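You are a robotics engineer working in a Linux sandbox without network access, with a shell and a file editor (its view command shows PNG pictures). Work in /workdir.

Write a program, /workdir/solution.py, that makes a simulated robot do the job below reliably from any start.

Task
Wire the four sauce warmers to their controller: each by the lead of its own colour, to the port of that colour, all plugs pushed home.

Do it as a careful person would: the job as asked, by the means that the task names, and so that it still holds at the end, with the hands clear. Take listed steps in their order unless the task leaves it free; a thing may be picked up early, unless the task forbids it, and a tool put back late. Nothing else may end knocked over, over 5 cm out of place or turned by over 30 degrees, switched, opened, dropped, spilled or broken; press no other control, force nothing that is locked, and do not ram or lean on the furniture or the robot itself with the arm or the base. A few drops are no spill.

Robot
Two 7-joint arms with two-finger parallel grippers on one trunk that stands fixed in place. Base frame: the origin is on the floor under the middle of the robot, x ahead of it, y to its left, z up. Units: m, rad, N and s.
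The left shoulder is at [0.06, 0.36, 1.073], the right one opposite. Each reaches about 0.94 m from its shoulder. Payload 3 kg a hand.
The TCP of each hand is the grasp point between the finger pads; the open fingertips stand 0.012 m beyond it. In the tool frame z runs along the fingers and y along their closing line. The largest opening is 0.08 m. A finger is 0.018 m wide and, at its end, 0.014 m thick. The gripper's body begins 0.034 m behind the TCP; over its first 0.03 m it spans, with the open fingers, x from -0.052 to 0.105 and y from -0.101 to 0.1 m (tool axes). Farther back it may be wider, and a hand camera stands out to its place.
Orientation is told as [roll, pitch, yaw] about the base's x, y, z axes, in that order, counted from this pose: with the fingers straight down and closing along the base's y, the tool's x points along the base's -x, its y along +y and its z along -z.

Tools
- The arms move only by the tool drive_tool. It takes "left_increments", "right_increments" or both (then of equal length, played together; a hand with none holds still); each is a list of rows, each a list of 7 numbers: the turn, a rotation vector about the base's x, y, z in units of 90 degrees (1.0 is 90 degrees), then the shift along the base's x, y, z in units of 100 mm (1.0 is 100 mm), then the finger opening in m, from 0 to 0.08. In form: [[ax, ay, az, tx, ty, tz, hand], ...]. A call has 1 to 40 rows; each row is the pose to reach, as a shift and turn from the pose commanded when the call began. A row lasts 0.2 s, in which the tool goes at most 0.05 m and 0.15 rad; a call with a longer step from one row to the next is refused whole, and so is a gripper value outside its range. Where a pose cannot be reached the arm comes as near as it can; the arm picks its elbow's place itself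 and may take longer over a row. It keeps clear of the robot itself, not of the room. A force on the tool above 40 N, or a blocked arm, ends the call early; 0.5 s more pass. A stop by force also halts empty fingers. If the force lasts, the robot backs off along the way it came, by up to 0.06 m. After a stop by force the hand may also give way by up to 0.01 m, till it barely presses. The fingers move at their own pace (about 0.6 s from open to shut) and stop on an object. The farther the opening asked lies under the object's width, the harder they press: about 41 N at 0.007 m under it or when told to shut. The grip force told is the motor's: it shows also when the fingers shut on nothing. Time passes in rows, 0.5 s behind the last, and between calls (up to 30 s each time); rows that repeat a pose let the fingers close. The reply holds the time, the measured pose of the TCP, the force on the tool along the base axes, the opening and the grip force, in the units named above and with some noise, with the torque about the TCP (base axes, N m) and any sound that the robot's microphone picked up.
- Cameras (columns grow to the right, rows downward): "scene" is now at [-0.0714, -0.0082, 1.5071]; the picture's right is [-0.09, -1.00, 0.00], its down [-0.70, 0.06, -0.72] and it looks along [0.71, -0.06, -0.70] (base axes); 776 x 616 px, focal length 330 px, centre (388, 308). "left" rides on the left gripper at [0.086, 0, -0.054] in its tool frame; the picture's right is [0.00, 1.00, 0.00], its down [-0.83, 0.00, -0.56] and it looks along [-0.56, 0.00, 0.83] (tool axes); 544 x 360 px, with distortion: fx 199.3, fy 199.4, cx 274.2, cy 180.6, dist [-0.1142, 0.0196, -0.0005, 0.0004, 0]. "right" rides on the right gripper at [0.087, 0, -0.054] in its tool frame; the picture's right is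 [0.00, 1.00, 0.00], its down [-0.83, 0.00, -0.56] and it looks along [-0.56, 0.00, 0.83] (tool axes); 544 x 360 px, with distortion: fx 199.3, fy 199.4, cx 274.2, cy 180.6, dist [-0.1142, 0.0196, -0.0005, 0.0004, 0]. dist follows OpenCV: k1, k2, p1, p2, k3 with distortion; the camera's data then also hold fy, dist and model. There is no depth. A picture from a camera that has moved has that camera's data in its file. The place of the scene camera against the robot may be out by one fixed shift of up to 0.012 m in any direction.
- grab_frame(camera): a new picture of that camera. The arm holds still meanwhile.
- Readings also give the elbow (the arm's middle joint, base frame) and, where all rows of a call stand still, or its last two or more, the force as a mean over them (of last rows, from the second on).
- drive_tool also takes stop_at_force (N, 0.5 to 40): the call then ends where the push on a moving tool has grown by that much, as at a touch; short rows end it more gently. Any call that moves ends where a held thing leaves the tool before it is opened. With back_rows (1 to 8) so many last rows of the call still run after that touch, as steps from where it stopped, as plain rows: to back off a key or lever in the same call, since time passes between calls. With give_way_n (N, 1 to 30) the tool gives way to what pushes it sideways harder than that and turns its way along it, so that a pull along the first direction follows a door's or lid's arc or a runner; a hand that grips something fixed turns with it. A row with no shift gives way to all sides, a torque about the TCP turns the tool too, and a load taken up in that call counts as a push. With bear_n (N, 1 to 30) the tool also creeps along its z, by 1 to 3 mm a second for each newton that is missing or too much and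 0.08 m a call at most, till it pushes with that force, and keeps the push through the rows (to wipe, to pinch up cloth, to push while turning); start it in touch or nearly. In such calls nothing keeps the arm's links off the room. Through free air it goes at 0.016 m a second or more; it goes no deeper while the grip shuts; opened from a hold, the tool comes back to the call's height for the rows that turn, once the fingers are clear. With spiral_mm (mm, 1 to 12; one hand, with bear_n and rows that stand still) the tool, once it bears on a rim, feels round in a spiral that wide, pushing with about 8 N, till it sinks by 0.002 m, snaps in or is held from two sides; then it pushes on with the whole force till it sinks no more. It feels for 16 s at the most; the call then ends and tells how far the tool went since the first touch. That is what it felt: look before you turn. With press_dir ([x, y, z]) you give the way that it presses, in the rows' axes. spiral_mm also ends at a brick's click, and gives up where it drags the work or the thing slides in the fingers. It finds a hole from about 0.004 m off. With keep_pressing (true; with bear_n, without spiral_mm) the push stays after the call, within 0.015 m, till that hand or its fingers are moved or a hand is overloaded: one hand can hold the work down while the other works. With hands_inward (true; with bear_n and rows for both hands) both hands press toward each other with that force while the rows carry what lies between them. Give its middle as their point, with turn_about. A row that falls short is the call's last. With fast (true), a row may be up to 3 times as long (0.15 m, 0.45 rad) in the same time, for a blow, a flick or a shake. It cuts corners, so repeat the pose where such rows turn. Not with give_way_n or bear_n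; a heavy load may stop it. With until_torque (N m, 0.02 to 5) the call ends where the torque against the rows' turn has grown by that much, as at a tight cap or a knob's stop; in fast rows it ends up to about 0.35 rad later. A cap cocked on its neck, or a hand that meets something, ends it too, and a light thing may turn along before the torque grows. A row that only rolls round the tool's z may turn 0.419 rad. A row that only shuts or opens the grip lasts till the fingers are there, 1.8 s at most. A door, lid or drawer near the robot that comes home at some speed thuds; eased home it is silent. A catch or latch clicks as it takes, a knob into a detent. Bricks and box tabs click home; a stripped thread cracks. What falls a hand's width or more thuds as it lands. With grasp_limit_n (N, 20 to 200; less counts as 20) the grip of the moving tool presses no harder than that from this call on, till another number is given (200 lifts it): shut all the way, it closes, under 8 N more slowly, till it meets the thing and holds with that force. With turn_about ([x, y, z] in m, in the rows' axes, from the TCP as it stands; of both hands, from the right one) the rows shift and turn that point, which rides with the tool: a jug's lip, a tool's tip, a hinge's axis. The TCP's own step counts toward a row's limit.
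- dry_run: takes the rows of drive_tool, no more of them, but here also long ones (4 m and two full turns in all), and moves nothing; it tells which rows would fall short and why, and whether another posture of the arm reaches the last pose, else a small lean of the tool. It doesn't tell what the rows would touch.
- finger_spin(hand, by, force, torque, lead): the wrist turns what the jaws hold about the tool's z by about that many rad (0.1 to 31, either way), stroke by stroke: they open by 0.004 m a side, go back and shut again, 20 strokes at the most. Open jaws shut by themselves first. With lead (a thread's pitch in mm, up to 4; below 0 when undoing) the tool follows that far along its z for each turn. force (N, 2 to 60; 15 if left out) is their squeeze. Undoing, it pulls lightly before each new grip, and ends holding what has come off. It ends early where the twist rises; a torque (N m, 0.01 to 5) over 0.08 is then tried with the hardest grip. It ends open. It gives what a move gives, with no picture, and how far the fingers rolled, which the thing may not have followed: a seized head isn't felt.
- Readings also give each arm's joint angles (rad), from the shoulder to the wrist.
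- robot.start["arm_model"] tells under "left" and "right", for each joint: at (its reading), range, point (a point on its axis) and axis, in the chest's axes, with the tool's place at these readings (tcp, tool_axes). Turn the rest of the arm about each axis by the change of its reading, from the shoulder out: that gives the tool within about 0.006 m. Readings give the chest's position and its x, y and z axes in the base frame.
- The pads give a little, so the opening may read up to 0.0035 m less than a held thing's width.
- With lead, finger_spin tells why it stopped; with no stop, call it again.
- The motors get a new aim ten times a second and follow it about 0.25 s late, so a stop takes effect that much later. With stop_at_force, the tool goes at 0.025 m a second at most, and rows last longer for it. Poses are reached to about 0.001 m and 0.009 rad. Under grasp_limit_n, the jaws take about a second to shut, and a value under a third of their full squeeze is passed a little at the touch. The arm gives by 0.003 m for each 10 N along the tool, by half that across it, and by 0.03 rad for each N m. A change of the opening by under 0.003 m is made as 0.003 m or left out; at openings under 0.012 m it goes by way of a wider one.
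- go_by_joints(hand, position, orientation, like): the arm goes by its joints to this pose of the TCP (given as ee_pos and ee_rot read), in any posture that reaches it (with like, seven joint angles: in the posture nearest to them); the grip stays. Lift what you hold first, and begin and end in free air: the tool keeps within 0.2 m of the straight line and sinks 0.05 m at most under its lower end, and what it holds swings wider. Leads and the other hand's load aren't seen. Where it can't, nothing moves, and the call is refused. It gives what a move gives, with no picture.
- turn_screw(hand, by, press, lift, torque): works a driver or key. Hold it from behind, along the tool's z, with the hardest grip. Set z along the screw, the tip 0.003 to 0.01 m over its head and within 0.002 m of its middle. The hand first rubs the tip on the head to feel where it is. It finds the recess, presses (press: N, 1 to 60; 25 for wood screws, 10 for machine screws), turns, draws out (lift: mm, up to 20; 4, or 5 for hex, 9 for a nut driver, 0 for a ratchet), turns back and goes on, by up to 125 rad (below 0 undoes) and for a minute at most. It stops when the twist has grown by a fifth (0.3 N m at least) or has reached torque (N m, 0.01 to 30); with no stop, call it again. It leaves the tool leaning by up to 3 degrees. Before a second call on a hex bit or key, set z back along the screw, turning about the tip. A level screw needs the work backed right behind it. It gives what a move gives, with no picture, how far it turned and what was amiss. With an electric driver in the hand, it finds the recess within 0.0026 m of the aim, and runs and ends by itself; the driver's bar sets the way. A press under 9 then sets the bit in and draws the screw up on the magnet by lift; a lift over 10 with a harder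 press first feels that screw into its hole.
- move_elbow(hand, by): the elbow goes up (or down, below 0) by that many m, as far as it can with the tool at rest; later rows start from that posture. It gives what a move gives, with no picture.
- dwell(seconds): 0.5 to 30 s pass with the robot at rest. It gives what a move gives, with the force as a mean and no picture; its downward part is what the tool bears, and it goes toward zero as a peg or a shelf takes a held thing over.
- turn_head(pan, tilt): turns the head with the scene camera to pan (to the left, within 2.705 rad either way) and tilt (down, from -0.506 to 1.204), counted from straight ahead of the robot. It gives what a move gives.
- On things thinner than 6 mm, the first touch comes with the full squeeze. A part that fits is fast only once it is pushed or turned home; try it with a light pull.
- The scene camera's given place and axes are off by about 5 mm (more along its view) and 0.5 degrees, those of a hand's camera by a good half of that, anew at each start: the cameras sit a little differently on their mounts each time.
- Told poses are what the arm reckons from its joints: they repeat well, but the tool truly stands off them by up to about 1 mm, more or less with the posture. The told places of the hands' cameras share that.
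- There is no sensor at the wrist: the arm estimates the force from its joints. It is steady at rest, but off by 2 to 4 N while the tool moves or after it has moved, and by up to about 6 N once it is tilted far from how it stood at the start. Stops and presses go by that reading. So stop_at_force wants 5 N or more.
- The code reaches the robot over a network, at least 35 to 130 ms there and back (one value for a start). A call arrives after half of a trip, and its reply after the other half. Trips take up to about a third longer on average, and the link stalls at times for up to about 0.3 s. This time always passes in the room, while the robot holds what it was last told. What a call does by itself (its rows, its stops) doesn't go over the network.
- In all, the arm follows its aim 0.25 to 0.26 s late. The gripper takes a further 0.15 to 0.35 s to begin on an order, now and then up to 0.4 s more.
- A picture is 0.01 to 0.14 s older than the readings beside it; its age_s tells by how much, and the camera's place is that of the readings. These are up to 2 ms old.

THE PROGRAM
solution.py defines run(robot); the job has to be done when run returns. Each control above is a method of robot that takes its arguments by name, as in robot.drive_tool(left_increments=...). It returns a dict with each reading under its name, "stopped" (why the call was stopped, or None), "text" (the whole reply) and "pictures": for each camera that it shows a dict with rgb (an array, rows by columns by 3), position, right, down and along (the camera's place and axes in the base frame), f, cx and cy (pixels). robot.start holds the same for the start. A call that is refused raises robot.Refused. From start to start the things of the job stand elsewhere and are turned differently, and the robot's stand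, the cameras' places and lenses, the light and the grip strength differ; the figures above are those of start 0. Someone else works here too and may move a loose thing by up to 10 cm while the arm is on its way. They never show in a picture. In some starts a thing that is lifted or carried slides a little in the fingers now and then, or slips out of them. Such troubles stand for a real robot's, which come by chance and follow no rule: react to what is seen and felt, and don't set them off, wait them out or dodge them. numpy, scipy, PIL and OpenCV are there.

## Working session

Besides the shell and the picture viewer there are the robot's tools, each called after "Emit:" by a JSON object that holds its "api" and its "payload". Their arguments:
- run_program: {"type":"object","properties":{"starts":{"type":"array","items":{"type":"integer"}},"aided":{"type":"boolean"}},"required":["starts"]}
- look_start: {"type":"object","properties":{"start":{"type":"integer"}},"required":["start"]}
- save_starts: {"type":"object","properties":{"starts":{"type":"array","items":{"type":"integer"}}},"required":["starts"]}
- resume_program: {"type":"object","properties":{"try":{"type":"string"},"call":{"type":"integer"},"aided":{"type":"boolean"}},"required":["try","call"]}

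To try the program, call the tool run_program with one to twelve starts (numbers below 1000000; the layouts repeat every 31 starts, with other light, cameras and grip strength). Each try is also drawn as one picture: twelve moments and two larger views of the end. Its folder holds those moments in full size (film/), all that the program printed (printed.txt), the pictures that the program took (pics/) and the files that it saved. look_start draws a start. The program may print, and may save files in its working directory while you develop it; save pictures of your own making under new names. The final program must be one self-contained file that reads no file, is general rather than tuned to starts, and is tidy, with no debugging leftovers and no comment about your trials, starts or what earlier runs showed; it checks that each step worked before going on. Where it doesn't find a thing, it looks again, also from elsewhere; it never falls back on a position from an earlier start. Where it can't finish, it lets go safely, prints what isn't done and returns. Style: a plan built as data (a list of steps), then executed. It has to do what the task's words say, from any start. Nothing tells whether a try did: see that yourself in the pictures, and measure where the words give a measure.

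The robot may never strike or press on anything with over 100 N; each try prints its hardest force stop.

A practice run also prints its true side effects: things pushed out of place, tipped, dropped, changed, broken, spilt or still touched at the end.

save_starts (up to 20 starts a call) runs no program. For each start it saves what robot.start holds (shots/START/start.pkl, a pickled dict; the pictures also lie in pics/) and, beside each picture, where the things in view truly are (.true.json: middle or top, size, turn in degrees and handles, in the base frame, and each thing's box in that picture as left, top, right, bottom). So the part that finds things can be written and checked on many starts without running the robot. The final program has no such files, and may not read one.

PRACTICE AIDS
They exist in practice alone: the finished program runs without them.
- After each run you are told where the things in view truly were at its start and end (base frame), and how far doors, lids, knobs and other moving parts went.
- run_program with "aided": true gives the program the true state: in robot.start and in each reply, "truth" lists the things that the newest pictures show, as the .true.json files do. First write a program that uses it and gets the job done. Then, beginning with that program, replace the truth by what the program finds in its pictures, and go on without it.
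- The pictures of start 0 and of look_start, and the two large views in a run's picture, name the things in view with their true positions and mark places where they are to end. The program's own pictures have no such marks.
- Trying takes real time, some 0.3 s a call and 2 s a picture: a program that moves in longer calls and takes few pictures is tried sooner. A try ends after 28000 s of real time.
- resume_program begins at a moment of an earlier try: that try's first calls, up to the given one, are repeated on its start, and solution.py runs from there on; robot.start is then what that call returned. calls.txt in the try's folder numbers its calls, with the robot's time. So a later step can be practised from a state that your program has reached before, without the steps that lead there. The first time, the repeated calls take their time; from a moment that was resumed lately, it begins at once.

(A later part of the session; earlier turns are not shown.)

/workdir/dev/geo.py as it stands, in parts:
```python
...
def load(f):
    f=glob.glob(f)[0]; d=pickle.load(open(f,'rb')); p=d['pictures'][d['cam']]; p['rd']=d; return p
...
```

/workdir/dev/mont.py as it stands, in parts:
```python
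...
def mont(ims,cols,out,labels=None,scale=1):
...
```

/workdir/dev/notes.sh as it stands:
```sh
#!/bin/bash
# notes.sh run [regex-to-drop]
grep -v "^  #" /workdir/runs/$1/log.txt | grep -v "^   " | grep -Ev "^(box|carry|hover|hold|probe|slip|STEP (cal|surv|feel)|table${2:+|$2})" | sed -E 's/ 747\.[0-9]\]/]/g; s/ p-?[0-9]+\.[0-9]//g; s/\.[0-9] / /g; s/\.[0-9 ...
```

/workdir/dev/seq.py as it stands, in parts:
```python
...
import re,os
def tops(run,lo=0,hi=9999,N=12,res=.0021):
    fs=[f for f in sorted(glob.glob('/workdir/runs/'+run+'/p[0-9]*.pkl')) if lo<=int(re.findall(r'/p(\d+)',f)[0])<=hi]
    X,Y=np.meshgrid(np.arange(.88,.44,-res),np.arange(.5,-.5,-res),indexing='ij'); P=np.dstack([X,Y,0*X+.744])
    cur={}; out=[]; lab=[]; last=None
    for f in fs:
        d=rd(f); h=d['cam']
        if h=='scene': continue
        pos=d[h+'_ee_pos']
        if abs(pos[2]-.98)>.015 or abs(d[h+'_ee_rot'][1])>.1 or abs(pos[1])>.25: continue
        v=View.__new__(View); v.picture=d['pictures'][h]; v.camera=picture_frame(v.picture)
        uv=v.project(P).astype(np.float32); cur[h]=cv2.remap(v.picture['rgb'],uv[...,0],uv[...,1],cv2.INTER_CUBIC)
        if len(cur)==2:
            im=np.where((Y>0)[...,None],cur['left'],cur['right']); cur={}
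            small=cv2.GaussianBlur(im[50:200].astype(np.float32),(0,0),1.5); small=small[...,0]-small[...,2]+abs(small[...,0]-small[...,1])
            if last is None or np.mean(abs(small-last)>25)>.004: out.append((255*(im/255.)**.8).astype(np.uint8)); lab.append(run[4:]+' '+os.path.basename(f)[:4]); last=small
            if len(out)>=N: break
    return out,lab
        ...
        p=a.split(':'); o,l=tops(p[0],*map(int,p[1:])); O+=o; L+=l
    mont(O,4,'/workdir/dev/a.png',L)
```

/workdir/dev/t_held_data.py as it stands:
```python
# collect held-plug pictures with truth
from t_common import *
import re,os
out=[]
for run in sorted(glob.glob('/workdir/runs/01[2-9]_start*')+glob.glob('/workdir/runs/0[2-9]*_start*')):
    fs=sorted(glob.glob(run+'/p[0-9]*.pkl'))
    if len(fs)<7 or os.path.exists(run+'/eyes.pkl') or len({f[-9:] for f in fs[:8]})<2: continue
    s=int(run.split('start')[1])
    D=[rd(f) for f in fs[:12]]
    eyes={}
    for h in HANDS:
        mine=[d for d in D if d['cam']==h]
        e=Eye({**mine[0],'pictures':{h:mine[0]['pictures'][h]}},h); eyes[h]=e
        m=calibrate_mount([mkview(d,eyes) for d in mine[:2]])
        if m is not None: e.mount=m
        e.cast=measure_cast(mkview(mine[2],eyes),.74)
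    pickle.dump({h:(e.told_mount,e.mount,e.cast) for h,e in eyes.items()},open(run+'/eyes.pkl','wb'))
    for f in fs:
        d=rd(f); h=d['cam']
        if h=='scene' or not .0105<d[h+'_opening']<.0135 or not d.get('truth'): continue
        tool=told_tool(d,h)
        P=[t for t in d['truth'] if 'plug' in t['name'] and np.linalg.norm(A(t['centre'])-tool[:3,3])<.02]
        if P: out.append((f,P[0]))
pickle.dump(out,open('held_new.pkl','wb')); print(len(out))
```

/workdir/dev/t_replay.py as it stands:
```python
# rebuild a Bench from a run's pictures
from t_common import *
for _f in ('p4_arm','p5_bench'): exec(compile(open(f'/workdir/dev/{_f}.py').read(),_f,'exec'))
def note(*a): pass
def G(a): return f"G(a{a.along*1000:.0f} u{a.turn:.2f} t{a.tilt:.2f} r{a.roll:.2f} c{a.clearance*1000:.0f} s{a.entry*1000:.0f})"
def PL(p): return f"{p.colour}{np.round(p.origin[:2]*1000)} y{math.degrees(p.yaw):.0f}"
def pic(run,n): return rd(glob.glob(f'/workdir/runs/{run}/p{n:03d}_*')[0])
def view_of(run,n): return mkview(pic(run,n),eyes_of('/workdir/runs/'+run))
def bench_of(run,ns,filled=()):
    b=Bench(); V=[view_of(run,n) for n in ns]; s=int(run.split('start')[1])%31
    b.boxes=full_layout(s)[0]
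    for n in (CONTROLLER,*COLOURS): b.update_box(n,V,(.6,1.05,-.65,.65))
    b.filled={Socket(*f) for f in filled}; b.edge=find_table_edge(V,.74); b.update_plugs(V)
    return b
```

Emit:
{"api": "run_program", "payload": {"starts": [3,7,9,17,28,18,12,1], "aided": true}}

```text
start 3: the program ran to its end; ended at 151 s after 81 calls; force stops 0; side effects: none; picture: runs/020_start3/film.png
truly, at the start (base frame, m): red lead middle [0.58, -0.224, 0.742]; red plug middle [0.576, -0.073, 0.746], turned -18.0 degrees; red plug middle [0.62, -0.079, 0.746], turned -3.0 degrees; yellow lead middle [0.529, 0.227, 0.717]; yellow plug middle [0.591, 0.095, 0.747], turned -57.0 degrees; yellow plug middle [0.627, 0.122, 0.746], turned -110.0 degrees; green lead middle [0.695, -0.243, 0.742]; green plug middle [0.675, -0.094, 0.746], turned -156.0 degrees; green plug middle [0.719, -0.094, 0.746], turned -1.0 degrees; blue lead middle [0.69, 0.144, 0.742]; blue plug middle [0.624, 0.008, 0.746], turned 124.0 degrees; blue plug middle [0.666, -0.005, 0.746], turned -4.0 degrees; pesto warmer middle [0.847, -0.235, 0.808], turned -84.0 degrees; curry warmer middle [0.86, 0.141, 0.808], turned -87.0 degrees; cream warmer middle [0.857, -0.379, 0.808], turned -86.0 degrees; gravy warmer middle [0.852, 0.284, 0.808], turned -91.0 degrees
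truly, at the end (base frame, m): red lead middle [0.639, -0.641, 0.742]; red plug middle [0.6, -0.491, 0.746], turned 56.0 degrees; red plug middle [0.673, -0.493, 0.746], turned -73.0 degrees; yellow lead middle [0.545, 0.548, 0.713]; yellow plug middle [0.552, 0.356, 0.749], turned -170.0 degrees; yellow plug middle [0.701, 0.564, 0.746], turned -94.0 degrees; green lead middle [0.695, -0.243, 0.742]; green plug middle [0.675, -0.094, 0.746], turned -156.0 degrees; green plug middle [0.719, -0.094, 0.746], turned -1.0 degrees; blue lead middle [0.691, 0.144, 0.742]; blue plug middle [0.624, 0.008, 0.746], turned -166.0 degrees; blue plug middle [0.666, -0.005, 0.746], turned -4.0 degrees; pesto warmer middle [0.847, -0.235, 0.808], turned -84.0 degrees; gravy warmer middle [0.852, 0.284, 0.808], turned -91.0 degrees; curry warmer middle [0.86, 0.141, 0.808], turned -87.0 degrees; warmer controller middle [0.838, -0.042, 0.771], turned -83.0 degrees

start 7: the program ran to its end; ended at 232 s after 115 calls; force stops 1, the hardest at 40 N; side effects: none; picture: runs/020_start7/film.png
truly, at the start (base frame, m): red lead middle [0.617, -0.242, 0.743]; red plug middle [0.558, -0.101, 0.746], turned 27.0 degrees; red plug middle [0.595, -0.096, 0.746], turned 54.0 degrees; yellow lead middle [0.504, 0.264, 0.739]; yellow plug middle [0.547, 0.119, 0.746], turned -134.0 degrees; yellow plug middle [0.587, 0.138, 0.746], turned -155.0 degrees; green lead middle [0.65, -0.158, 0.743]; green plug middle [0.624, -0.012, 0.746], turned 175.0 degrees; green plug middle [0.667, -0.006, 0.746], turned 88.0 degrees; blue lead middle [0.688, 0.35, 0.742]; blue plug middle [0.678, 0.2, 0.746], turned 113.0 degrees; blue plug middle [0.722, 0.203, 0.746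], turned 78.0 degrees; pesto warmer middle [0.791, -0.138, 0.808], turned -91.0 degrees; gravy warmer middle [0.773, 0.39, 0.808], turned -85.0 degrees; curry warmer middle [0.827, 0.232, 0.808], turned -89.0 degrees; cream warmer middle [0.816, -0.275, 0.808], turned -96.0 degrees
truly, at the end (base frame, m): red lead middle [0.583, -0.538, 0.743]; red plug middle [0.549, -0.395, 0.746], turned -74.0 degrees; red plug middle [0.595, -0.386, 0.746], turned -12.0 degrees; yellow lead middle [0.562, 0.714, 0.742]; yellow plug middle [0.547, 0.549, 0.746], turned 99.0 degrees; yellow plug middle [0.626, 0.588, 0.746], turned -53.0 degrees; green lead middle [0.633, -0.382, 0.744]; green plug middle [0.61, -0.247, 0.746], turned -130.0 degrees; green plug middle [0.651, -0.221, 0.746], turned 78.0 degrees; blue lead middle [0.644, 0.357, 0.744]; blue plug middle [0.678, 0.198, 0.746], turned 45.0 degrees; blue plug middle [0.634, 0.231, 0.747], turned 74.0 degrees; pesto warmer middle [0.791, -0.138, 0.808], turned -91.0 degrees; cream warmer middle [0.816, -0.275, 0.808], turned -96.0 degrees; curry warmer middle [0.827, 0.232, 0.808], turned -89.0 degrees; gravy warmer middle [0.76, 0.372, 0.808], turned -73.0 degrees

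start 9: the program ran to its end; ended at 365 s after 155 calls; force stops 0; side effects: none; picture: runs/020_start9/film.png
truly, at the start (base frame, m): red lead middle [0.575, -0.273, 0.742]; red plug middle [0.617, -0.128, 0.746], turned -14.0 degrees; red plug middle [0.657, -0.146, 0.746], turned -17.0 degrees; yellow lead middle [0.7, 0.199, 0.743]; yellow plug middle [0.627, 0.068, 0.746], turned -136.0 degrees; yellow plug middle [0.668, 0.051, 0.746], turned 167.0 degrees; green lead middle [0.699, -0.206, 0.742]; green plug middle [0.671, -0.055, 0.746], turned 103.0 degrees; green plug middle [0.714, -0.061, 0.746], turned 64.0 degrees; blue lead middle [0.746, 0.3, 0.744]; blue plug middle [0.692, 0.157, 0.746], turned -90.0 degrees; blue plug middle [0.739, 0.151, 0.746], turned 148.0 degrees; pesto warmer middle [0.807, -0.142, 0.808], turned -91.0 degrees; curry warmer middle [0.839, 0.241, 0.808], turned -87.0 degrees; gravy warmer middle [0.828, 0.401, 0.808], turned -73.0 degrees; cream warmer middle [0.873, -0.308, 0.808], turned -103.0 degrees
truly, at the end (base frame, m): red lead middle [0.627, -0.564, 0.742]; red plug middle [0.608, -0.407, 0.746], turned 94.0 degrees; red plug middle [0.671, -0.426, 0.746], turned -121.0 degrees; yellow lead middle [0.627, 0.667, 0.742]; yellow plug middle [0.574, 0.614, 0.746], turned -160.0 degrees; yellow plug middle [0.702, 0.457, 0.746], turned 126.0 degrees; green lead middle [0.699, -0.206, 0.742]; green plug middle [0.671, -0.055, 0.746], turned 103.0 degrees; green plug middle [0.714, -0.061, 0.746], turned 64.0 degrees; blue lead middle [0.642, 0.406, 0.747]; blue plug middle [0.615, 0.556, 0.747], turned -148.0 degrees; blue plug middle [0.678, 0.507, 0.749], turned 96.0 degrees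; pesto warmer middle [0.807, -0.142, 0.808], turned -91.0 degrees; curry warmer middle [0.839, 0.241, 0.808], turned -87.0 degrees; warmer controller middle [0.833, 0.045, 0.771], turned -93.0 degrees; cream warmer middle [0.873, -0.308, 0.808], turned -103.0 degrees

start 17: the program ran to its end; ended at 250 s after 118 calls; force stops 0; side effects: none; picture: runs/020_start17/film.png
truly, at the start (base frame, m): red lead middle [0.571, -0.223, 0.743]; red plug middle [0.537, -0.076, 0.746], turned 141.0 degrees; red plug middle [0.581, -0.073, 0.746], turned -178.0 degrees; yellow lead middle [0.673, 0.256, 0.742]; yellow plug middle [0.655, 0.106, 0.746], turned -177.0 degrees; yellow plug middle [0.699, 0.107, 0.746], turned -33.0 degrees; green lead middle [0.638, -0.28, 0.743]; green plug middle [0.667, -0.133, 0.746], turned -122.0 degrees; green plug middle [0.71, -0.145, 0.746], turned -36.0 degrees; blue lead middle [0.758, 0.083, 0.742]; blue plug middle [0.667, -0.037, 0.746], turned -64.0 degrees; blue plug middle [0.706, -0.058, 0.746], turned -87.0 degrees; curry warmer middle [0.792, 0.133, 0.809], turned -84.0 degrees; pesto warmer middle [0.822, -0.244, 0.808], turned -94.0 degrees; gravy warmer middle [0.812, 0.284, 0.808], turned -80.0 degrees; cream warmer middle [0.851, -0.409, 0.808], turned -111.0 degrees
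truly, at the end (base frame, m): red lead middle [0.591, -0.645, 0.744]; red plug middle [0.542, -0.5, 0.746], turned -10.0 degrees; red plug middle [0.607, -0.496, 0.747], turned -72.0 degrees; yellow lead middle [0.594, 0.537, 0.742]; yellow plug middle [0.569, 0.394, 0.746], turned -125.0 degrees; yellow plug middle [0.648, 0.385, 0.746], turned 88.0 degrees; green lead middle [0.648, -0.444, 0.745]; green plug middle [0.65, -0.298, 0.746], turned 174.0 degrees; green plug middle [0.678, -0.294, 0.746], turned 149.0 degrees; blue lead middle [0.72, -0.013, 0.757]; blue plug middle [0.641, -0.082, 0.749], turned -74.0 degrees; blue plug middle [0.758, -0.033, 0.748], turned -20.0 degrees; curry warmer middle [0.792, 0.13, 0.808], turned -80.0 degrees; pesto warmer middle [0.822, -0.244, 0.808], turned -94.0 degrees; gravy warmer middle [0.812, 0.284, 0.808], turned -80.0 degrees; warmer controller middle [0.827, -0.057, 0.771], turned -97.0 degrees

start 28: the program ran to its end; ended at 457 s after 193 calls; force stops 0; side effects: sw red lead a on the floor; sw red lead b on the floor; picture: runs/020_start28/film.png
truly, at the start (base frame, m): red lead middle [0.738, -0.188, 0.773]; red plug middle [0.67, -0.068, 0.746], turned -44.0 degrees; red plug middle [0.711, -0.051, 0.746], turned 123.0 degrees; yellow lead middle [0.562, 0.254, 0.74]; yellow plug middle [0.605, 0.109, 0.746], turned -69.0 degrees; yellow plug middle [0.644, 0.127, 0.746], turned -153.0 degrees; green lead middle [0.652, -0.324, 0.742]; green plug middle [0.668, -0.174, 0.746], turned 134.0 degrees; green plug middle [0.711, -0.185, 0.746], turned 79.0 degrees; blue lead middle [0.764, 0.248, 0.742]; blue plug middle [0.699, 0.112, 0.746], turned 36.0 degrees; blue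 plug middle [0.741, 0.099, 0.746], turned 80.0 degrees; pesto warmer middle [0.825, -0.241, 0.808], turned -97.0 degrees
truly, at the end (base frame, m): red lead middle [0.603, -0.502, 0.005]; red plug middle [0.525, -0.428, 0.006], turned 100.0 degrees; red plug middle [0.479, -0.412, 0.007], turned 132.0 degrees; yellow lead middle [0.619, 0.597, 0.742]; yellow plug middle [0.616, 0.44, 0.746], turned -91.0 degrees; yellow plug middle [0.672, 0.46, 0.746], turned 21.0 degrees; green lead middle [0.65, -0.328, 0.742]; green plug middle [0.657, -0.182, 0.746], turned -121.0 degrees; green plug middle [0.712, -0.185, 0.746], turned -179.0 degrees; blue lead middle [0.721, 0.253, 0.771]; blue plug middle [0.713, 0.318, 0.749], turned 174.0 degrees; blue plug middle [0.713, 0.141, 0.748], turned -39.0 degrees; pesto warmer middle [0.825, -0.241, 0.808], turned -97.0 degrees; gravy warmer middle [0.833, 0.271, 0.808], turned -50.0 degrees; warmer controller middle [0.838, -0.045, 0.771], turned -85.0 degrees; curry warmer middle [0.899, 0.144, 0.808], turned -79.0 degrees

start 18: the program ran to its end; ended at 166 s after 87 calls; force stops 0; side effects: sw yellow lead a on the floor; sw yellow lead b on the floor; picture: runs/020_start18/film.png
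truly, at the start (base frame, m): red lead middle [0.642, -0.141, 0.742]; red plug middle [0.59, -0.013, 0.746], turned 143.0 degrees; red plug middle [0.626, 0.012, 0.746], turned 98.0 degrees; yellow lead middle [0.488, 0.203, 0.727]; yellow plug middle [0.541, 0.064, 0.746], turned -113.0 degrees; yellow plug middle [0.579, 0.086, 0.746], turned -103.0 degrees; green lead middle [0.701, -0.303, 0.742]; green plug middle [0.676, -0.154, 0.746], turned -154.0 degrees; green plug middle [0.72, -0.154, 0.746], turned 1.0 degrees; blue lead middle [0.656, 0.272, 0.742]; blue plug middle [0.627, 0.124, 0.746], turned -171.0 degrees; blue plug middle [0.671, 0.122, 0.746], turned -32.0 degrees; curry warmer middle [0.862, 0.18, 0.808], turned -91.0 degrees; pesto warmer middle [0.813, -0.184, 0.808], turned -91.0 degrees; cream warmer middle [0.817, -0.34, 0.808], turned -103.0 degrees; gravy warmer middle [0.887, 0.327, 0.808], turned -92.0 degrees
truly, at the end (base frame, m): red lead middle [0.59, -0.599, 0.742]; red plug middle [0.541, -0.467, 0.746], turned -81.0 degrees; red plug middle [0.623, -0.44, 0.746], turned 73.0 degrees; yellow lead middle [0.414, 0.793, 0.003]; yellow plug middle [0.273, 0.669, 0.006], turned -90.0 degrees; yellow plug middle [0.501, 0.663, 0.006], turned 175.0 degrees; green lead middle [0.702, -0.303, 0.742]; green plug middle [0.677, -0.155, 0.746], turned -173.0 degrees; green plug middle [0.72, -0.154, 0.746], turned 1.0 degrees; blue lead middle [0.656, 0.272, 0.742]; blue plug middle [0.627, 0.124, 0.746], turned -94.0 degrees; blue plug middle [0.671, 0.122, 0.746], turned -32.0 degrees; pesto warmer middle [0.813, -0.184, 0.808], turned -91.0 degrees; cream warmer middle [0.817, -0.34, 0.808], turned -103.0 degrees; curry warmer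 middle [0.862, 0.18, 0.808], turned -91.0 degrees; warmer controller middle [0.805, -0.001, 0.771], turned -86.0 degrees

start 12: the program ran to its end; ended at 211 s after 101 calls; force stops 2, the hardest at 40 N; side effects: none; picture: runs/020_start12/film.png
truly, at the start (base frame, m): red lead middle [0.639, -0.091, 0.742]; red plug middle [0.655, 0.043, 0.746], turned 127.0 degrees; red plug middle [0.699, 0.05, 0.746], turned 63.0 degrees; yellow lead middle [0.526, 0.247, 0.742]; yellow plug middle [0.542, 0.097, 0.746], turned -173.0 degrees; yellow plug middle [0.584, 0.108, 0.746], turned -157.0 degrees; green lead middle [0.667, -0.23, 0.742]; green plug middle [0.67, -0.079, 0.746], turned 178.0 degrees; green plug middle [0.713, -0.087, 0.746], turned -10.0 degrees; blue lead middle [0.6, 0.314, 0.742]; blue plug middle [0.65, 0.172, 0.746], turned -140.0 degrees; blue plug middle [0.689, 0.192, 0.746], turned -1.0 degrees; pesto warmer middle [0.813, -0.132, 0.808], turned -89.0 degrees; cream warmer middle [0.865, -0.283, 0.808], turned -90.0 degrees; gravy warmer middle [0.81, 0.385, 0.808], turned -90.0 degrees; curry warmer middle [0.826, 0.239, 0.808], turned -90.0 degrees
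truly, at the end (base frame, m): red lead middle [0.601, -0.553, 0.742]; red plug middle [0.566, -0.411, 0.746], turned 74.0 degrees; red plug middle [0.624, -0.406, 0.746], turned -170.0 degrees; yellow lead middle [0.578, 0.632, 0.742]; yellow plug middle [0.55, 0.479, 0.746], turned 111.0 degrees; yellow plug middle [0.586, 0.49, 0.746], turned -36.0 degrees; green lead middle [0.668, -0.231, 0.742]; green plug middle [0.67, -0.079, 0.746], turned 62.0 degrees; green plug middle [0.713, -0.087, 0.746], turned -36.0 degrees; blue lead middle [0.623, 0.339, 0.742]; blue plug middle [0.647, 0.189, 0.746], turned 98.0 degrees; blue plug middle [0.684, 0.204, 0.746], turned -103.0 degrees; pesto warmer middle [0.813, -0.132, 0.808], turned -89.0 degrees; curry warmer middle [0.826, 0.239, 0.808], turned -90.0 degrees; warmer controller middle [0.804, 0.043, 0.771], turned -88.0 degrees; cream warmer middle [0.865, -0.283, 0.808], turned -90.0 degrees

start 1: the program ran to its end; ended at 293 s after 145 calls; force stops 1, the hardest at 40 N; side effects: none; picture: runs/020_start1/film.png
truly, at the start (base frame, m): red lead middle [0.583, -0.134, 0.742]; red plug middle [0.557, 0.015, 0.746], turned -73.0 degrees; red plug middle [0.601, 0.016, 0.746], turned 6.0 degrees; yellow lead middle [0.555, 0.298, 0.743]; yellow plug middle [0.541, 0.145, 0.746], turned 118.0 degrees; yellow plug middle [0.584, 0.152, 0.746], turned -115.0 degrees; green lead middle [0.786, -0.21, 0.742]; green plug middle [0.679, -0.104, 0.746], turned -42.0 degrees; green plug middle [0.714, -0.078, 0.746], turned -141.0 degrees; blue lead middle [0.62, 0.242, 0.743]; blue plug middle [0.634, 0.095, 0.746], turned -3.0 degrees; blue plug middle [0.677, 0.1, 0.746],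 turned 25.0 degrees; gravy warmer middle [0.782, 0.329, 0.808], turned -85.0 degrees; curry warmer middle [0.81, 0.19, 0.808], turned -90.0 degrees; warmer controller middle [0.827, 0.004, 0.771], turned -85.0 degrees; pesto warmer middle [0.899, -0.186, 0.808], turned -101.0 degrees
truly, at the end (base frame, m): red lead middle [0.591, -0.594, 0.742]; red plug middle [0.548, -0.447, 0.746], turned -2.0 degrees; red plug middle [0.625, -0.444, 0.746], turned -12.0 degrees; yellow lead middle [0.588, 0.584, 0.742]; yellow plug middle [0.548, 0.433, 0.746], turned 127.0 degrees; yellow plug middle [0.599, 0.439, 0.747], turned -50.0 degrees; green lead middle [0.742, -0.147, 0.752]; green plug middle [0.635, -0.09, 0.746], turned -141.0 degrees; green plug middle [0.678, -0.033, 0.75], turned -50.0 degrees; blue lead middle [0.636, 0.401, 0.743]; blue plug middle [0.622, 0.255, 0.746], turned -160.0 degrees; blue plug middle [0.659, 0.248, 0.746], turned 52.0 degrees; curry warmer middle [0.81, 0.19, 0.808], turned -90.0 degrees; gravy warmer middle [0.782, 0.329, 0.808], turned -85.0 degrees; pesto warmer middle [0.901, -0.193, 0.808], turned -96.0 degrees; warmer controller middle [0.827, 0.004, 0.771], turned -85.0 degrees
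```

```bash
cd /workdir/dev; python3 t_held_data.py >/dev/null; for s in 18 28 9; do echo "== $s"; ./notes.sh 020_start$s "end|STEP"; done
```

```text
== 18
set aside yellow[577 85 747. ] y300 yellow[540 63 747. ] y299 @27 p10
aside 2.9168 P[513. 113. 751.] y299 t0.00 r0.00 P[590. 190. 766.] y299 t0.00 r0.00 P[590. 694. 766.] y299 t0.00 r0.00 @31 p11
pinched 0.0023 @35 p11
set aside @51 p15
set aside red[589 -12 747. ] y123 red[627 8 747. ] y123 @55 p17
aside 1.0430 P[652. -253. 751.] y6 t0.00 r0.00 P[590. -315. 766.] y6 t0.00 r0.00 P[590. -706. 766.] y6 t0.00 r0.00 @59 p18
pinched 0.0027 @64 p18
set aside red[624 -441 747. ] y107 red[541 -466 746] y108 @75 p20
pinned @79 p22
pinned @83 p24
== 28
set aside yellow[644 125 746] y295 yellow[604 107 746] y295 @27 p10
aside 1.9451 P[565. 301. 751.] y285 t0.00 r0.00 P[642. 378. 766.] y285 t0.00 r0.00 P[642. 649. 766.] y285 t0.00 r0.00 @31 p11
pinched 0.0021 @35 p11
set aside yellow[609. 423 746] y275 yellow[670 458 746] y272 @46 p13
set aside red[710. -51 746] y110 red[669 -68 746] y111 @50 p15
aside 3.6330 P[684. -105. 751.] y314 t0.00 r0.00 P[642. -147. 766.] y314 t0.00 r0.00 P[642. -749. 766.] y314 t0.00 r0.00 @54 p16
pinched 0.0020 @58 p16
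set aside red[722 -322 746] y78 red[603 -747 746] y182 @74 p20
aside 1.3668 P[793. -574. 751.] y276 t0.00 r0.00 P[642. -726. 766.] y276 t0.00 r0.00 P[642. -749. 766.] y276 t0.00 r0.00 @78 p21
pinched 0.0023 @82 p21
set aside @97 p25
pinned @101 p27
pinned 0.1280 blue[741 96 746] y256 [0 0 0] 0.2120 blue[699 109 746] y256 [0 0 0] @105 p29
take blue[741 96 746] y254 0.3450 left G(a0 u0.00 t0.30 r0.23 c1 e0) @109 p30
pull P[738. 102. 761.] y-107 t0.29 r0.22 P[757. 202. 910.] y-107 t0.29 r0.22 P[757. 202. 910.] y-107 t0.29 r0.22 0.3380 @117 p31
haul stop [1 -0 -2] 0.0120 @120 p31
put blue[652 68 746] y-86 0.0033 0.0000 @121 p31
pinned 0.1320 blue[662 399 746] y161 [0 0 0] @131 p33
take blue[663 399 746] y160 0.1500 left G(a0 u0.00 t0.15 r0.00 c1 e0) @136 p34
pull P[664. 400. 755.] y-200 t0.15 r-0.00 P[737. 333. 910.] y-200 t0.15 r-0.00 P[737. 333. 910.] y-200 t0.15 r-0.00 0.4000 @145 p35
haul stop [1 -0 -3] 0.0120 @146 p35
haul stop [-0 -2 -0] 0.0120 @149 p35
put blue[626 368 746] y86 0.0000 0.0000 @150 p35
pinned 0.0560 blue[769 153 746] y231 [0 0 0] @162 p37
take blue[767 154 746] y239 1.3450 left G(a0 u3.14 t0.30 r-0.23 c1 e0) @166 p38
pull P[760. 152. 765.] y60 t0.31 r-0.23 P[744. 185. 910.] y60 t0.31 r-0.23 P[744. 185. 910.] y60 t0.31 r-0.23 0.4000 @174 p39
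haul stop [3 1. 0] 0.0117 @177 p39
put blue[717 128 746] y-86 0.0000 0.0000 @178 p39
== 9
set aside yellow[625 67 746] y253 yellow[666 50 746] y251 @27 p10
aside 2.1955 P[669. 213. 751.] y421 t0.00 r0.00 P[638. 244. 766.] y421 t0.00 r0.00 P[638. 747. 766.] y421 t0.00 r0.00 @31 p11
pinched 0.0021 @35 p11
set aside yellow[583 620 746] y216 yellow[646 379 746] y224 @47 p13
aside 1.3836 P[779. 629. 751.] y282 t0.00 r0.00 P[638. 747. 766.] y282 t0.00 r0.00 P[638. 747. 766.] y282 t0.00 r0.00 @51 p14
pinched 0.0023 @55 p14
set aside yellow[707 457 746] y104 yellow[572 614 746] y281 @66 p16
set aside red[655 -147 746] y65 red[615 -128 746] y65 @70 p18
aside 1.4870 P[564. -358. 751.] y420 t0.00 r0.00 P[638. -432. 766.] y420 t0.00 r0.00 P[638. -653. 766.] y420 t0.00 r0.00 @74 p19
pinched 0.0021 @78 p19
set aside red[668 -426 746] y89 red[606 -407 746] y88 @89 p21
pinned @93 p23
pinned 0.1920 blue[650 456 746] y203 [0 0 0] @97 p25
take blue[649 453 746] y198 0.4983 left G(a0 u0.00 t0.30 r0.00 c5 e0) @101 p26
pull P[653. 454. 759.] y-161 t0.30 r0.00 P[690. 392. 910.] y-161 t0.30 r0.00 P[727. 329. 910.] y-161 t0.30 r0.00 0.3580 @110 p27
put blue[634 392 746] y-86 0.0081 0.0000 @113 p27
pinned 0.2040 blue[567. 397 746] y154 [0 0 0] @123 p29
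take blue[567 398. 746] y159 0.0000 left G(a0 u0.00 t0.30 r0.00 c1 e0) @127 p30
pull P[570. 397. 755.] y-202 t0.29 r0.00 P[747. 308. 910.] y-202 t0.29 r0.00 P[747. 308. 910.] y-202 t0.29 r0.00 0.3460 @136 p31
put blue[621 557 746] y86 0.0000 0.0000 @139 p31
pinned @151 p33
```

```bash
cd /workdir/dev && sed -i 's/np.arange(.5,-.5,-res)/np.arange(W,-W,-res)/; s/^def tops(run,lo=0,hi=9999,N=12,res=.0021):/W=.72\ndef tops(run,lo=0,hi=9999,N=12,res=.0027):/; s/mont(O,4,/mont(O,3,/' seq.py && python3 seq.py 020_start18 020_start28 020_start9 020_start3
```

```text
(no output)
```

View /workdir/dev/a.png

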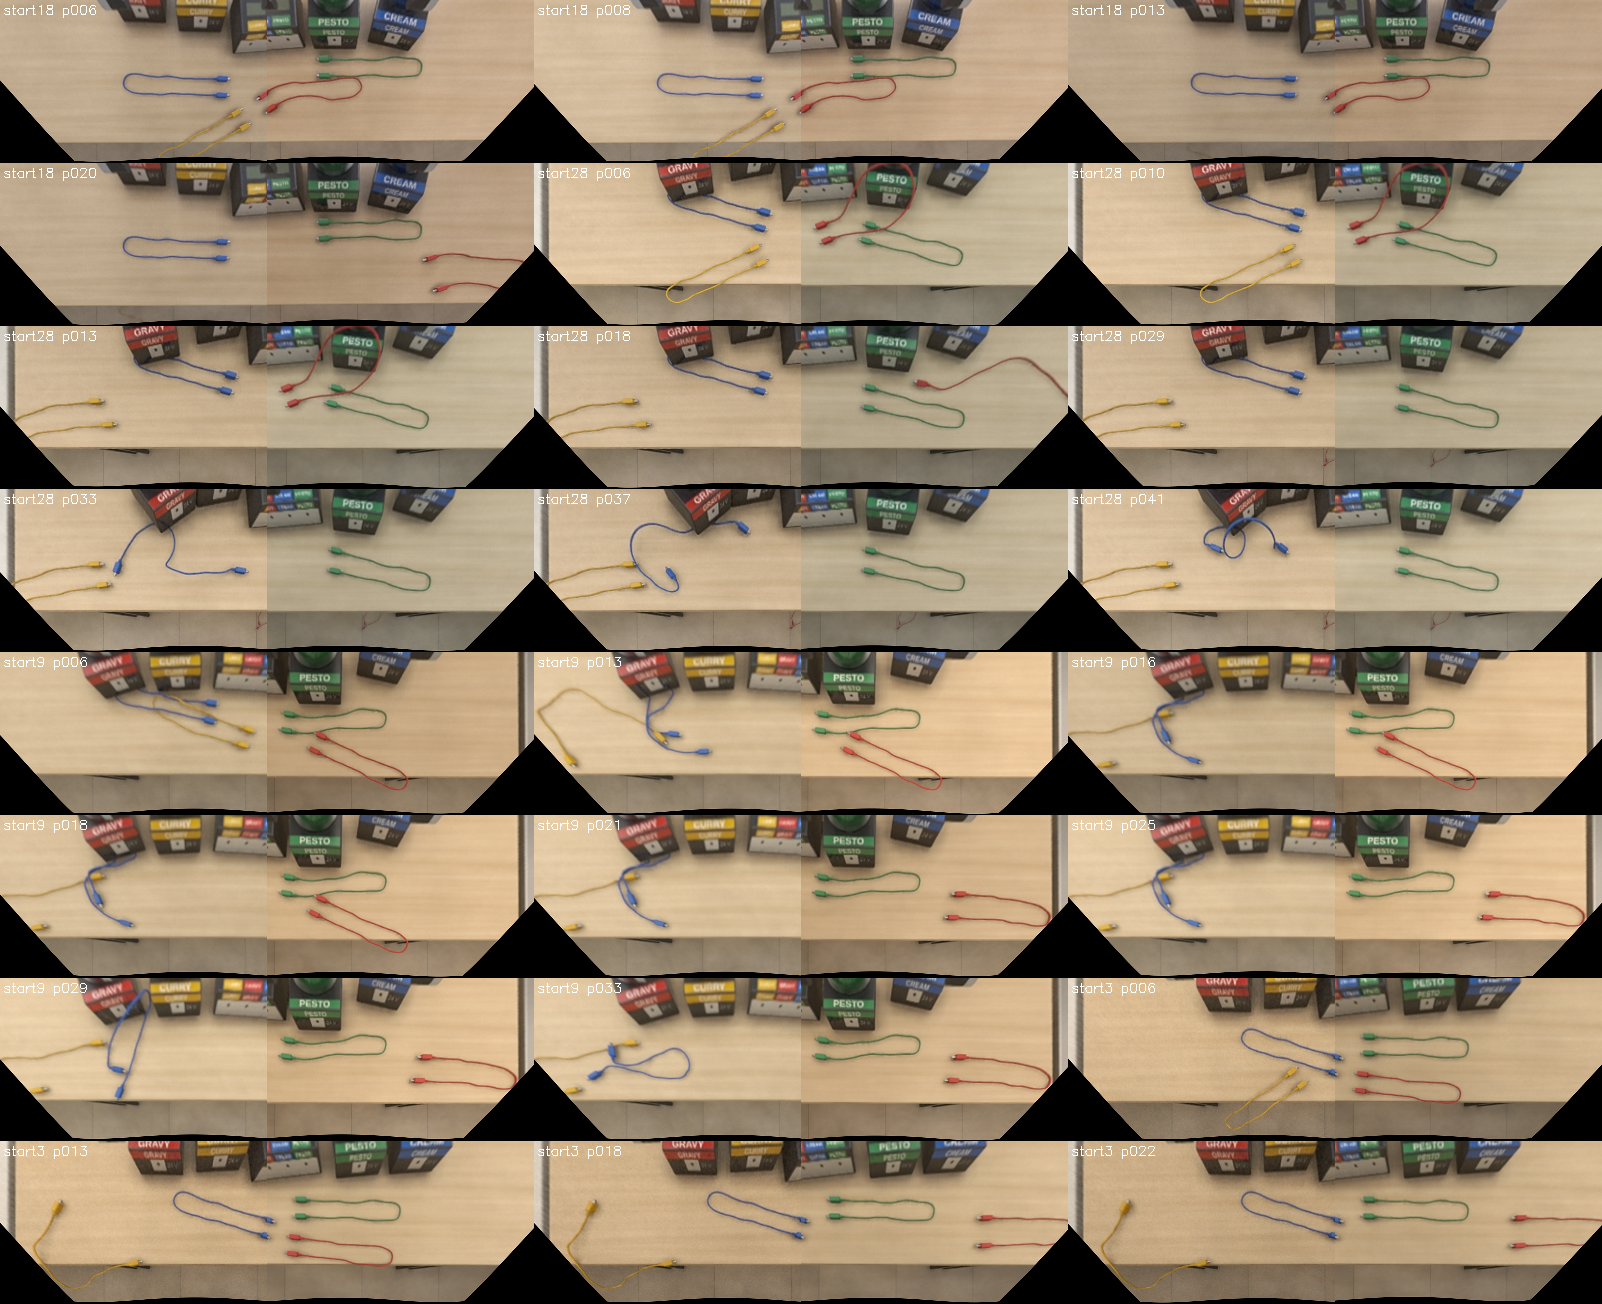

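```bash
cd /workdir/dev && python3 - <<'EOF'
from t_replay import *
ims=[];L=[]
for r,n in (('020_start28',30),('020_start28',34),('020_start28',35),('020_start28',38),('020_start9',26),('020_start9',27)):
    d=pic(r,n); ims.append((255*(d['pictures'][d['cam']]['rgb'][::-1,::-1]/255.)**.6).astype(np.uint8)); L.append(f'{r} {n}')
mont(ims,3,'a.png',L)
EOF
for s in 7 17 1 12; do echo "== $s"; ./notes.sh 020_start$s "end|STEP|set aside|pinched"; done; grep -h "force on\|Stopped\|stopped" ../runs/020_start{7,12,1}/log.txt | cut -c1-260
```

```text
== 7
aside 2.1031 P[513. 292. 751.] y291 t0.00 r0.00 P[590. 369. 766.] y291 t0.00 r0.00 P[590. 753. 766.] y291 t0.00 r0.00 @36 p13
aside 1.0582 P[643. -347. 751.] y10 t0.00 r0.00 P[590. -400. 766.] y10 t0.00 r0.00 P[590. -647. 766.] y10 t0.00 r0.00 @59 p18
pinned @78 p22
pinned 0.1000 blue[719 204 746] y274 [0 0 0] 0.2840 blue[676 200 746] y275 [0 0 0] @82 p24
take blue[721 203 746] y274 2.1932 left G(a0 u2.69 t0.15 r-0.23 c1 e0) @86 p25
pull P[717. 204. 761.] y69 t0.16 r-0.23 P[676. 283. 910.] y69 t0.16 r-0.23 P[676. 283. 910.] y69 t0.16 r-0.23 0.2660 @94 p26
haul stop [1 2 -3] 0.0119 @95 p26
haul stop [-0 0 0] 0.0119 @97 p26
put blue[635 248 746] y-86 0.0000 0.0000 @99 p26
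pinned @111 p28
== 17
aside 1.0269 P[668. 374. 751.] y359 t0.00 r0.00 P[590. 452. 766.] y359 t0.00 r0.00 P[590. 649. 766.] y359 t0.00 r0.00 @31 p11
aside 1.1210 P[569. -333. 751.] y-24 t0.00 r0.00 P[590. -354. 766.] y-24 t0.00 r0.00 P[590. -751. 766.] y-24 t0.00 r0.00 @54 p16
pinned @73 p20
pinned 0.1080 blue[666 -36 746] y241 [0 0 0] 0.1240 blue[705 -57. 746] y242 [0 0 0] @77 p22
take blue[666 -37 746] y242 0.4950 left G(a0 u0.00 t0.15 r0.23 c1 e0) @82 p23
pull P[664. -35. 761.] y-118 t0.15 r0.23 P[692. 43. 910.] y-118 t0.15 r0.23 P[692. 43. 910.] y-118 t0.15 r0.23 0.4000 @90 p24
haul stop [2 -0 -0] 0.0118 @93 p24
put blue[640 -80 746] y-86 0.0000 0.0000 @94 p24
pinned 0.0040 blue[759 -30 746] y243 [0 -0. 0] @104 p26
take blue[758 -33. 746] y249 @107 p27
rake P[780. -25. 757.] y-7 t0.30 r0.00 -0.0194 @107 p27
TROUBLE there is no room behind the blue plug @107 p27
pinned 0.0040 blue[758 -30 746] y243 [0 -0. 0] @111 p29
take blue[757 -33 746] y249 @114 p30
TROUBLE there is no room to pinch the lead @114 p30
== 1
aside 1.0736 P[543. 415. 751.] y375 t0.00 r0.00 P[590. 462. 766.] y375 t0.00 r0.00 P[590. 697. 766.] y375 t0.00 r0.00 @36 p13
aside 1.0591 P[582. -246. 751.] y-10 t0.00 r0.00 P[590. -254. 766.] y-10 t0.00 r0.00 P[590. -703. 766.] y-10 t0.00 r0.00 @59 p18
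pinned 0.1480 green[714 -77 746] y129 [0 -0 0] @79 p22
take green[715 -77 746] y127 1.1517 right G(a0 u0.00 t0.00 r-0.23 c1 e0) @83 p23
pull P[713. -79. 760.] y126 t-0.00 r-0.23 P[774. -207. 910.] y126 t-0.00 r-0.23 P[774. -207. 910.] y126 t-0.00 r-0.23 0.4000 @91 p24
put green[683. -30 746] y29 0.0018 0.0000 @94 p24
pinned 0.2200 green[678 -32 746] y44 [0 -0 0] 0.2240 green[635 -90 746] y114 [0 -0 0] @104 p26
take green[679 -31 746] y44 0.5828 left G(a0 u0.00 t0.30 r0.00 c1 e0) @109 p27
opening 0.0164 @116 p28
TROUBLE the fingers didn't shut on the green plug @117 p28
pinned 0.2120 green[678 -31 746] y49 [0 -0 0] 0.2240 green[635 -90 746] y114 [0 -0 0] @122 p30
take green[679 -32 746] y48 1.7400 left G(a0 u0.00 t0.30 r0.00 c1 e-24) @127 p31
opening 0.0161 @135 p32
TROUBLE the fingers didn't shut on the green plug @136 p32
pinned @141 p34
== 12
aside 1.2155 P[513. 359. 751.] y332 t0.00 r0.00 P[590. 436. 766.] y332 t0.00 r0.00 P[590. 741. 766.] y332 t0.00 r0.00 @31 p11
aside 1.5536 P[514. 359. 751.] y324 t0.00 r0.00 P[590. 435. 766.] y324 t0.00 r0.00 P[590. 741. 766.] y324 t0.00 r0.00 @50 p14
aside 1.0768 P[595. -194. 751.] y-16 t0.00 r0.00 P[590. -199. 766.] y-16 t0.00 r0.00 P[590. -659. 766.] y-16 t0.00 r0.00 @73 p19
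pinned @93 p23
pinned @97 p25
  #27 [36.6 3s] l20 [0.5828, 0.0533, 0.7539] [0.0, -0.297, 0.0] F [1.0, 0.1, 2.0] op 0.0 {'stop_at_force': 6.0} stopped in row 20 (left hand): the force on the tool changed by as much as was asked; the commanded pose now lies on the row's line, as far along as
  #62 [123.6 4s] r20 [0.6425, -0.3474, 0.7522] [0.0, 0.007, 0.182] F [-0.1, 0.3, -1.2] op 0.0219 {'stop_at_force': 6.0} stopped in row 20 (right hand): the force on the tool passed its limit at 40 N (the readings are from after the stop); the commanded pose is
  #95 [187.8 18s] l9 [0.6866, 0.2651, 0.873] [-0.229, -0.153, 1.248] F [1.1, 2.2, -3.9] op 0.0119 {'stop_at_force': 10.0} stopped in row 8 (left hand): the force on the tool changed by as much as was asked; the commanded pose now lies on the row's line, as far
  #97 [192.1 5s] l5 [0.6754, 0.281, 0.9392] [-0.23, -0.152, 1.248] F [-0.1, 0.2, 0.8] op 0.0119 {'stop_at_force': 10.0} stopped in row 2 (left hand): the force on the tool changed by as much as was asked; the commanded pose now lies on the row's line, as far a
  #102 [214.2 9s] l20 [0.635, 0.2455, 0.7813] [-0.002, -0.148, 1.641] F [-1.0, -1.0, 3.2] op 0.0116 {'stop_at_force': 6.0} stopped in row 17 (left hand): the force on the tool changed by as much as was asked; the commanded pose now lies on the row's line, as f
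  #103 [216.0 5s] l5 [0.636, 0.2463, 0.7684] [-0.002, -0.147, 1.643] F [0.1, -0.3, 1.7] op 0.0116 {'stop_at_force': 6.0} stopped in row 5 (left hand): the force on the tool changed by as much as was asked; the commanded pose now lies on the row's line, as far 
  #104 [217.2 3s] l2 [0.6353, 0.2468, 0.7644] [-0.002, -0.148, 1.641] F [-0.8, -1.5, -0.3] op 0.0116 {'stop_at_force': 6.0} stopped in row 2 (left hand): the force on the tool changed by as much as was asked; the commanded pose now lies on the row's line, as f
  #22 [34.0 3s] l20 [0.603, 0.0257, 0.7543] [-0.002, -0.3, 0.003] F [-1.5, -0.2, 0.1] op 0.0 {'stop_at_force': 6.0} stopped in row 20 (left hand): the force on the tool changed by as much as was asked; the commanded pose now lies on the row's line, as far alon
  #35 [58.9 2s] l2 [0.5132, 0.3592, 0.7524] [0.0, 0.0, -0.484] F [-1.4, -0.1, 0.0] op 0.0101  stopped in row 1 (left hand): the force on the tool passed its limit at 40 N (the readings are from after the stop); the commanded pose is now the measured one ['stop
  #53 [106.5 4s] l20 [0.5148, 0.3598, 0.7526] [-0.002, -0.002, -0.63] F [-1.2, 0.2, -0.4] op 0.0223 {'stop_at_force': 6.0} stopped in row 20 (left hand): the force on the tool passed its limit at 40 N (the readings are from after the stop); the commanded pose 
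  #76 [162.3 3s] r20 [0.5947, -0.1934, 0.7522] [0.002, 0.0, -0.274] F [-0.4, 0.7, 1.4] op 0.022 {'stop_at_force': 6.0} stopped in row 20 (right hand): the force on the tool changed by as much as was asked; the commanded pose now lies on the row's line, as far 
  #27 [34.8 3s] r20 [0.655, -0.0478, 0.7545] [0.007, -0.302, -0.002] F [-0.7, 0.8, 0.5] op 0.0 {'stop_at_force': 6.0} stopped in row 20 (right hand): the force on the tool passed its limit at 40 N (the readings are from after the stop); the commanded pose is n
  #39 [60.4 3s] l20 [0.5436, 0.4151, 0.7526] [-0.004, 0.002, 0.258] F [-1.7, -2.0, 1.5] op 0.0218 {'stop_at_force': 6.0} stopped in row 20 (left hand): the force on the tool changed by as much as was asked; the commanded pose now lies on the row's line, as far
  #62 [109.3 4s] r20 [0.5818, -0.2456, 0.7523] [0.002, -0.005, -0.185] F [-0.3, 1.8, 2.8] op 0.0223 {'stop_at_force': 6.0} stopped in row 20 (right hand): the force on the tool changed by as much as was asked; the commanded pose now lies on the row's line, as 
```

View /workdir/dev/a.png

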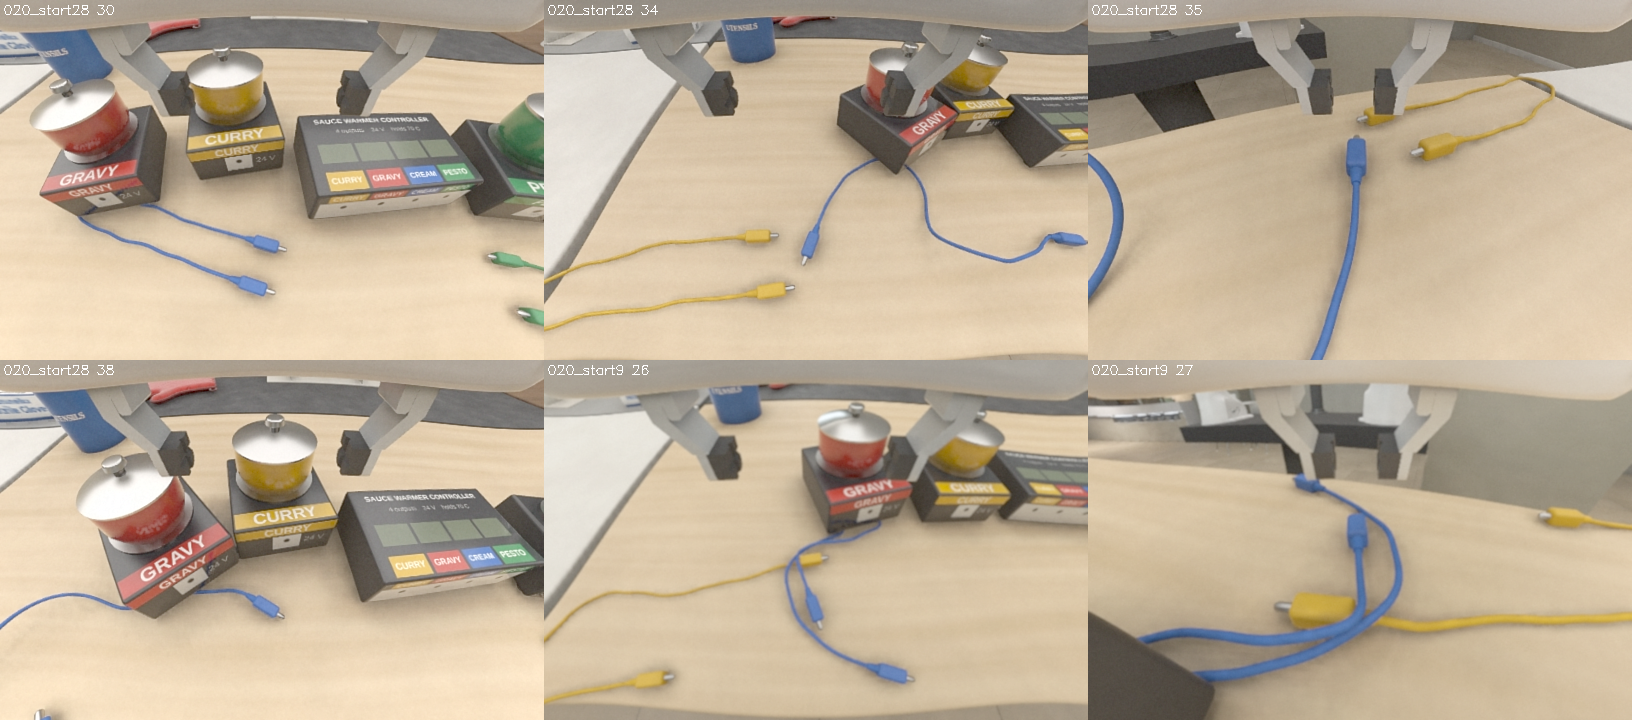

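```bash
cd /workdir/dev && python3 - <<'EOF'
from t_replay import *
import re
# true heights of boxes over all starts
for s in range(31):
    T={}
    for f in glob.glob(f'/workdir/shots/{s}/pics/*.true.json'):
        j=json.load(open(f)); j=j if isinstance(j,list) else j.get('things',j)
        for t in j: T[t['name']]=t
    z={n.split()[0]:round(t['centre'][2]*1000,1) for n,t in T.items() if 'warmer' in n}
    odd={k:v for k,v in z.items() if abs(v-(771 if k=='warmer' else 808))>.25}
    zl={n.split()[0]:round(t['centre'][2]*1000) for n,t in T.items() if 'lead' in n and abs(t['centre'][2]-.742)>.004}
    if odd or zl: print(s,odd,zl)
print({n:(t['size'],t['centre'][2]) for n,t in T.items() if 'warmer' in n})
ims=[];L=[]
for r,n in (('020_start28',31),('020_start7',26),('020_start17',24),('020_start1',24),('020_start7',25),('020_start17',23)):
    d=pic(r,n); ims.append((255*(d['pictures'][d['cam']]['rgb'][::-1,::-1]/255.)**.45).astype(np.uint8)); L.append(f'{r} {n}')
mont(ims,3,'a.png',L)
EOF
```

```text
3 {} {'yellow': 717}
16 {} {'red': 755}
17 {'curry': 809.0} {}
18 {} {'yellow': 727}
28 {} {'red': 773}
30 {} {'red': 754, 'yellow': 736}
{'pesto warmer': ([0.115, 0.13, 0.136], 0.808), 'cream warmer': ([0.115, 0.13, 0.136], 0.808), 'curry warmer': ([0.115, 0.13, 0.136], 0.808), 'warmer controller': ([0.2, 0.12, 0.062], 0.771)}
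```

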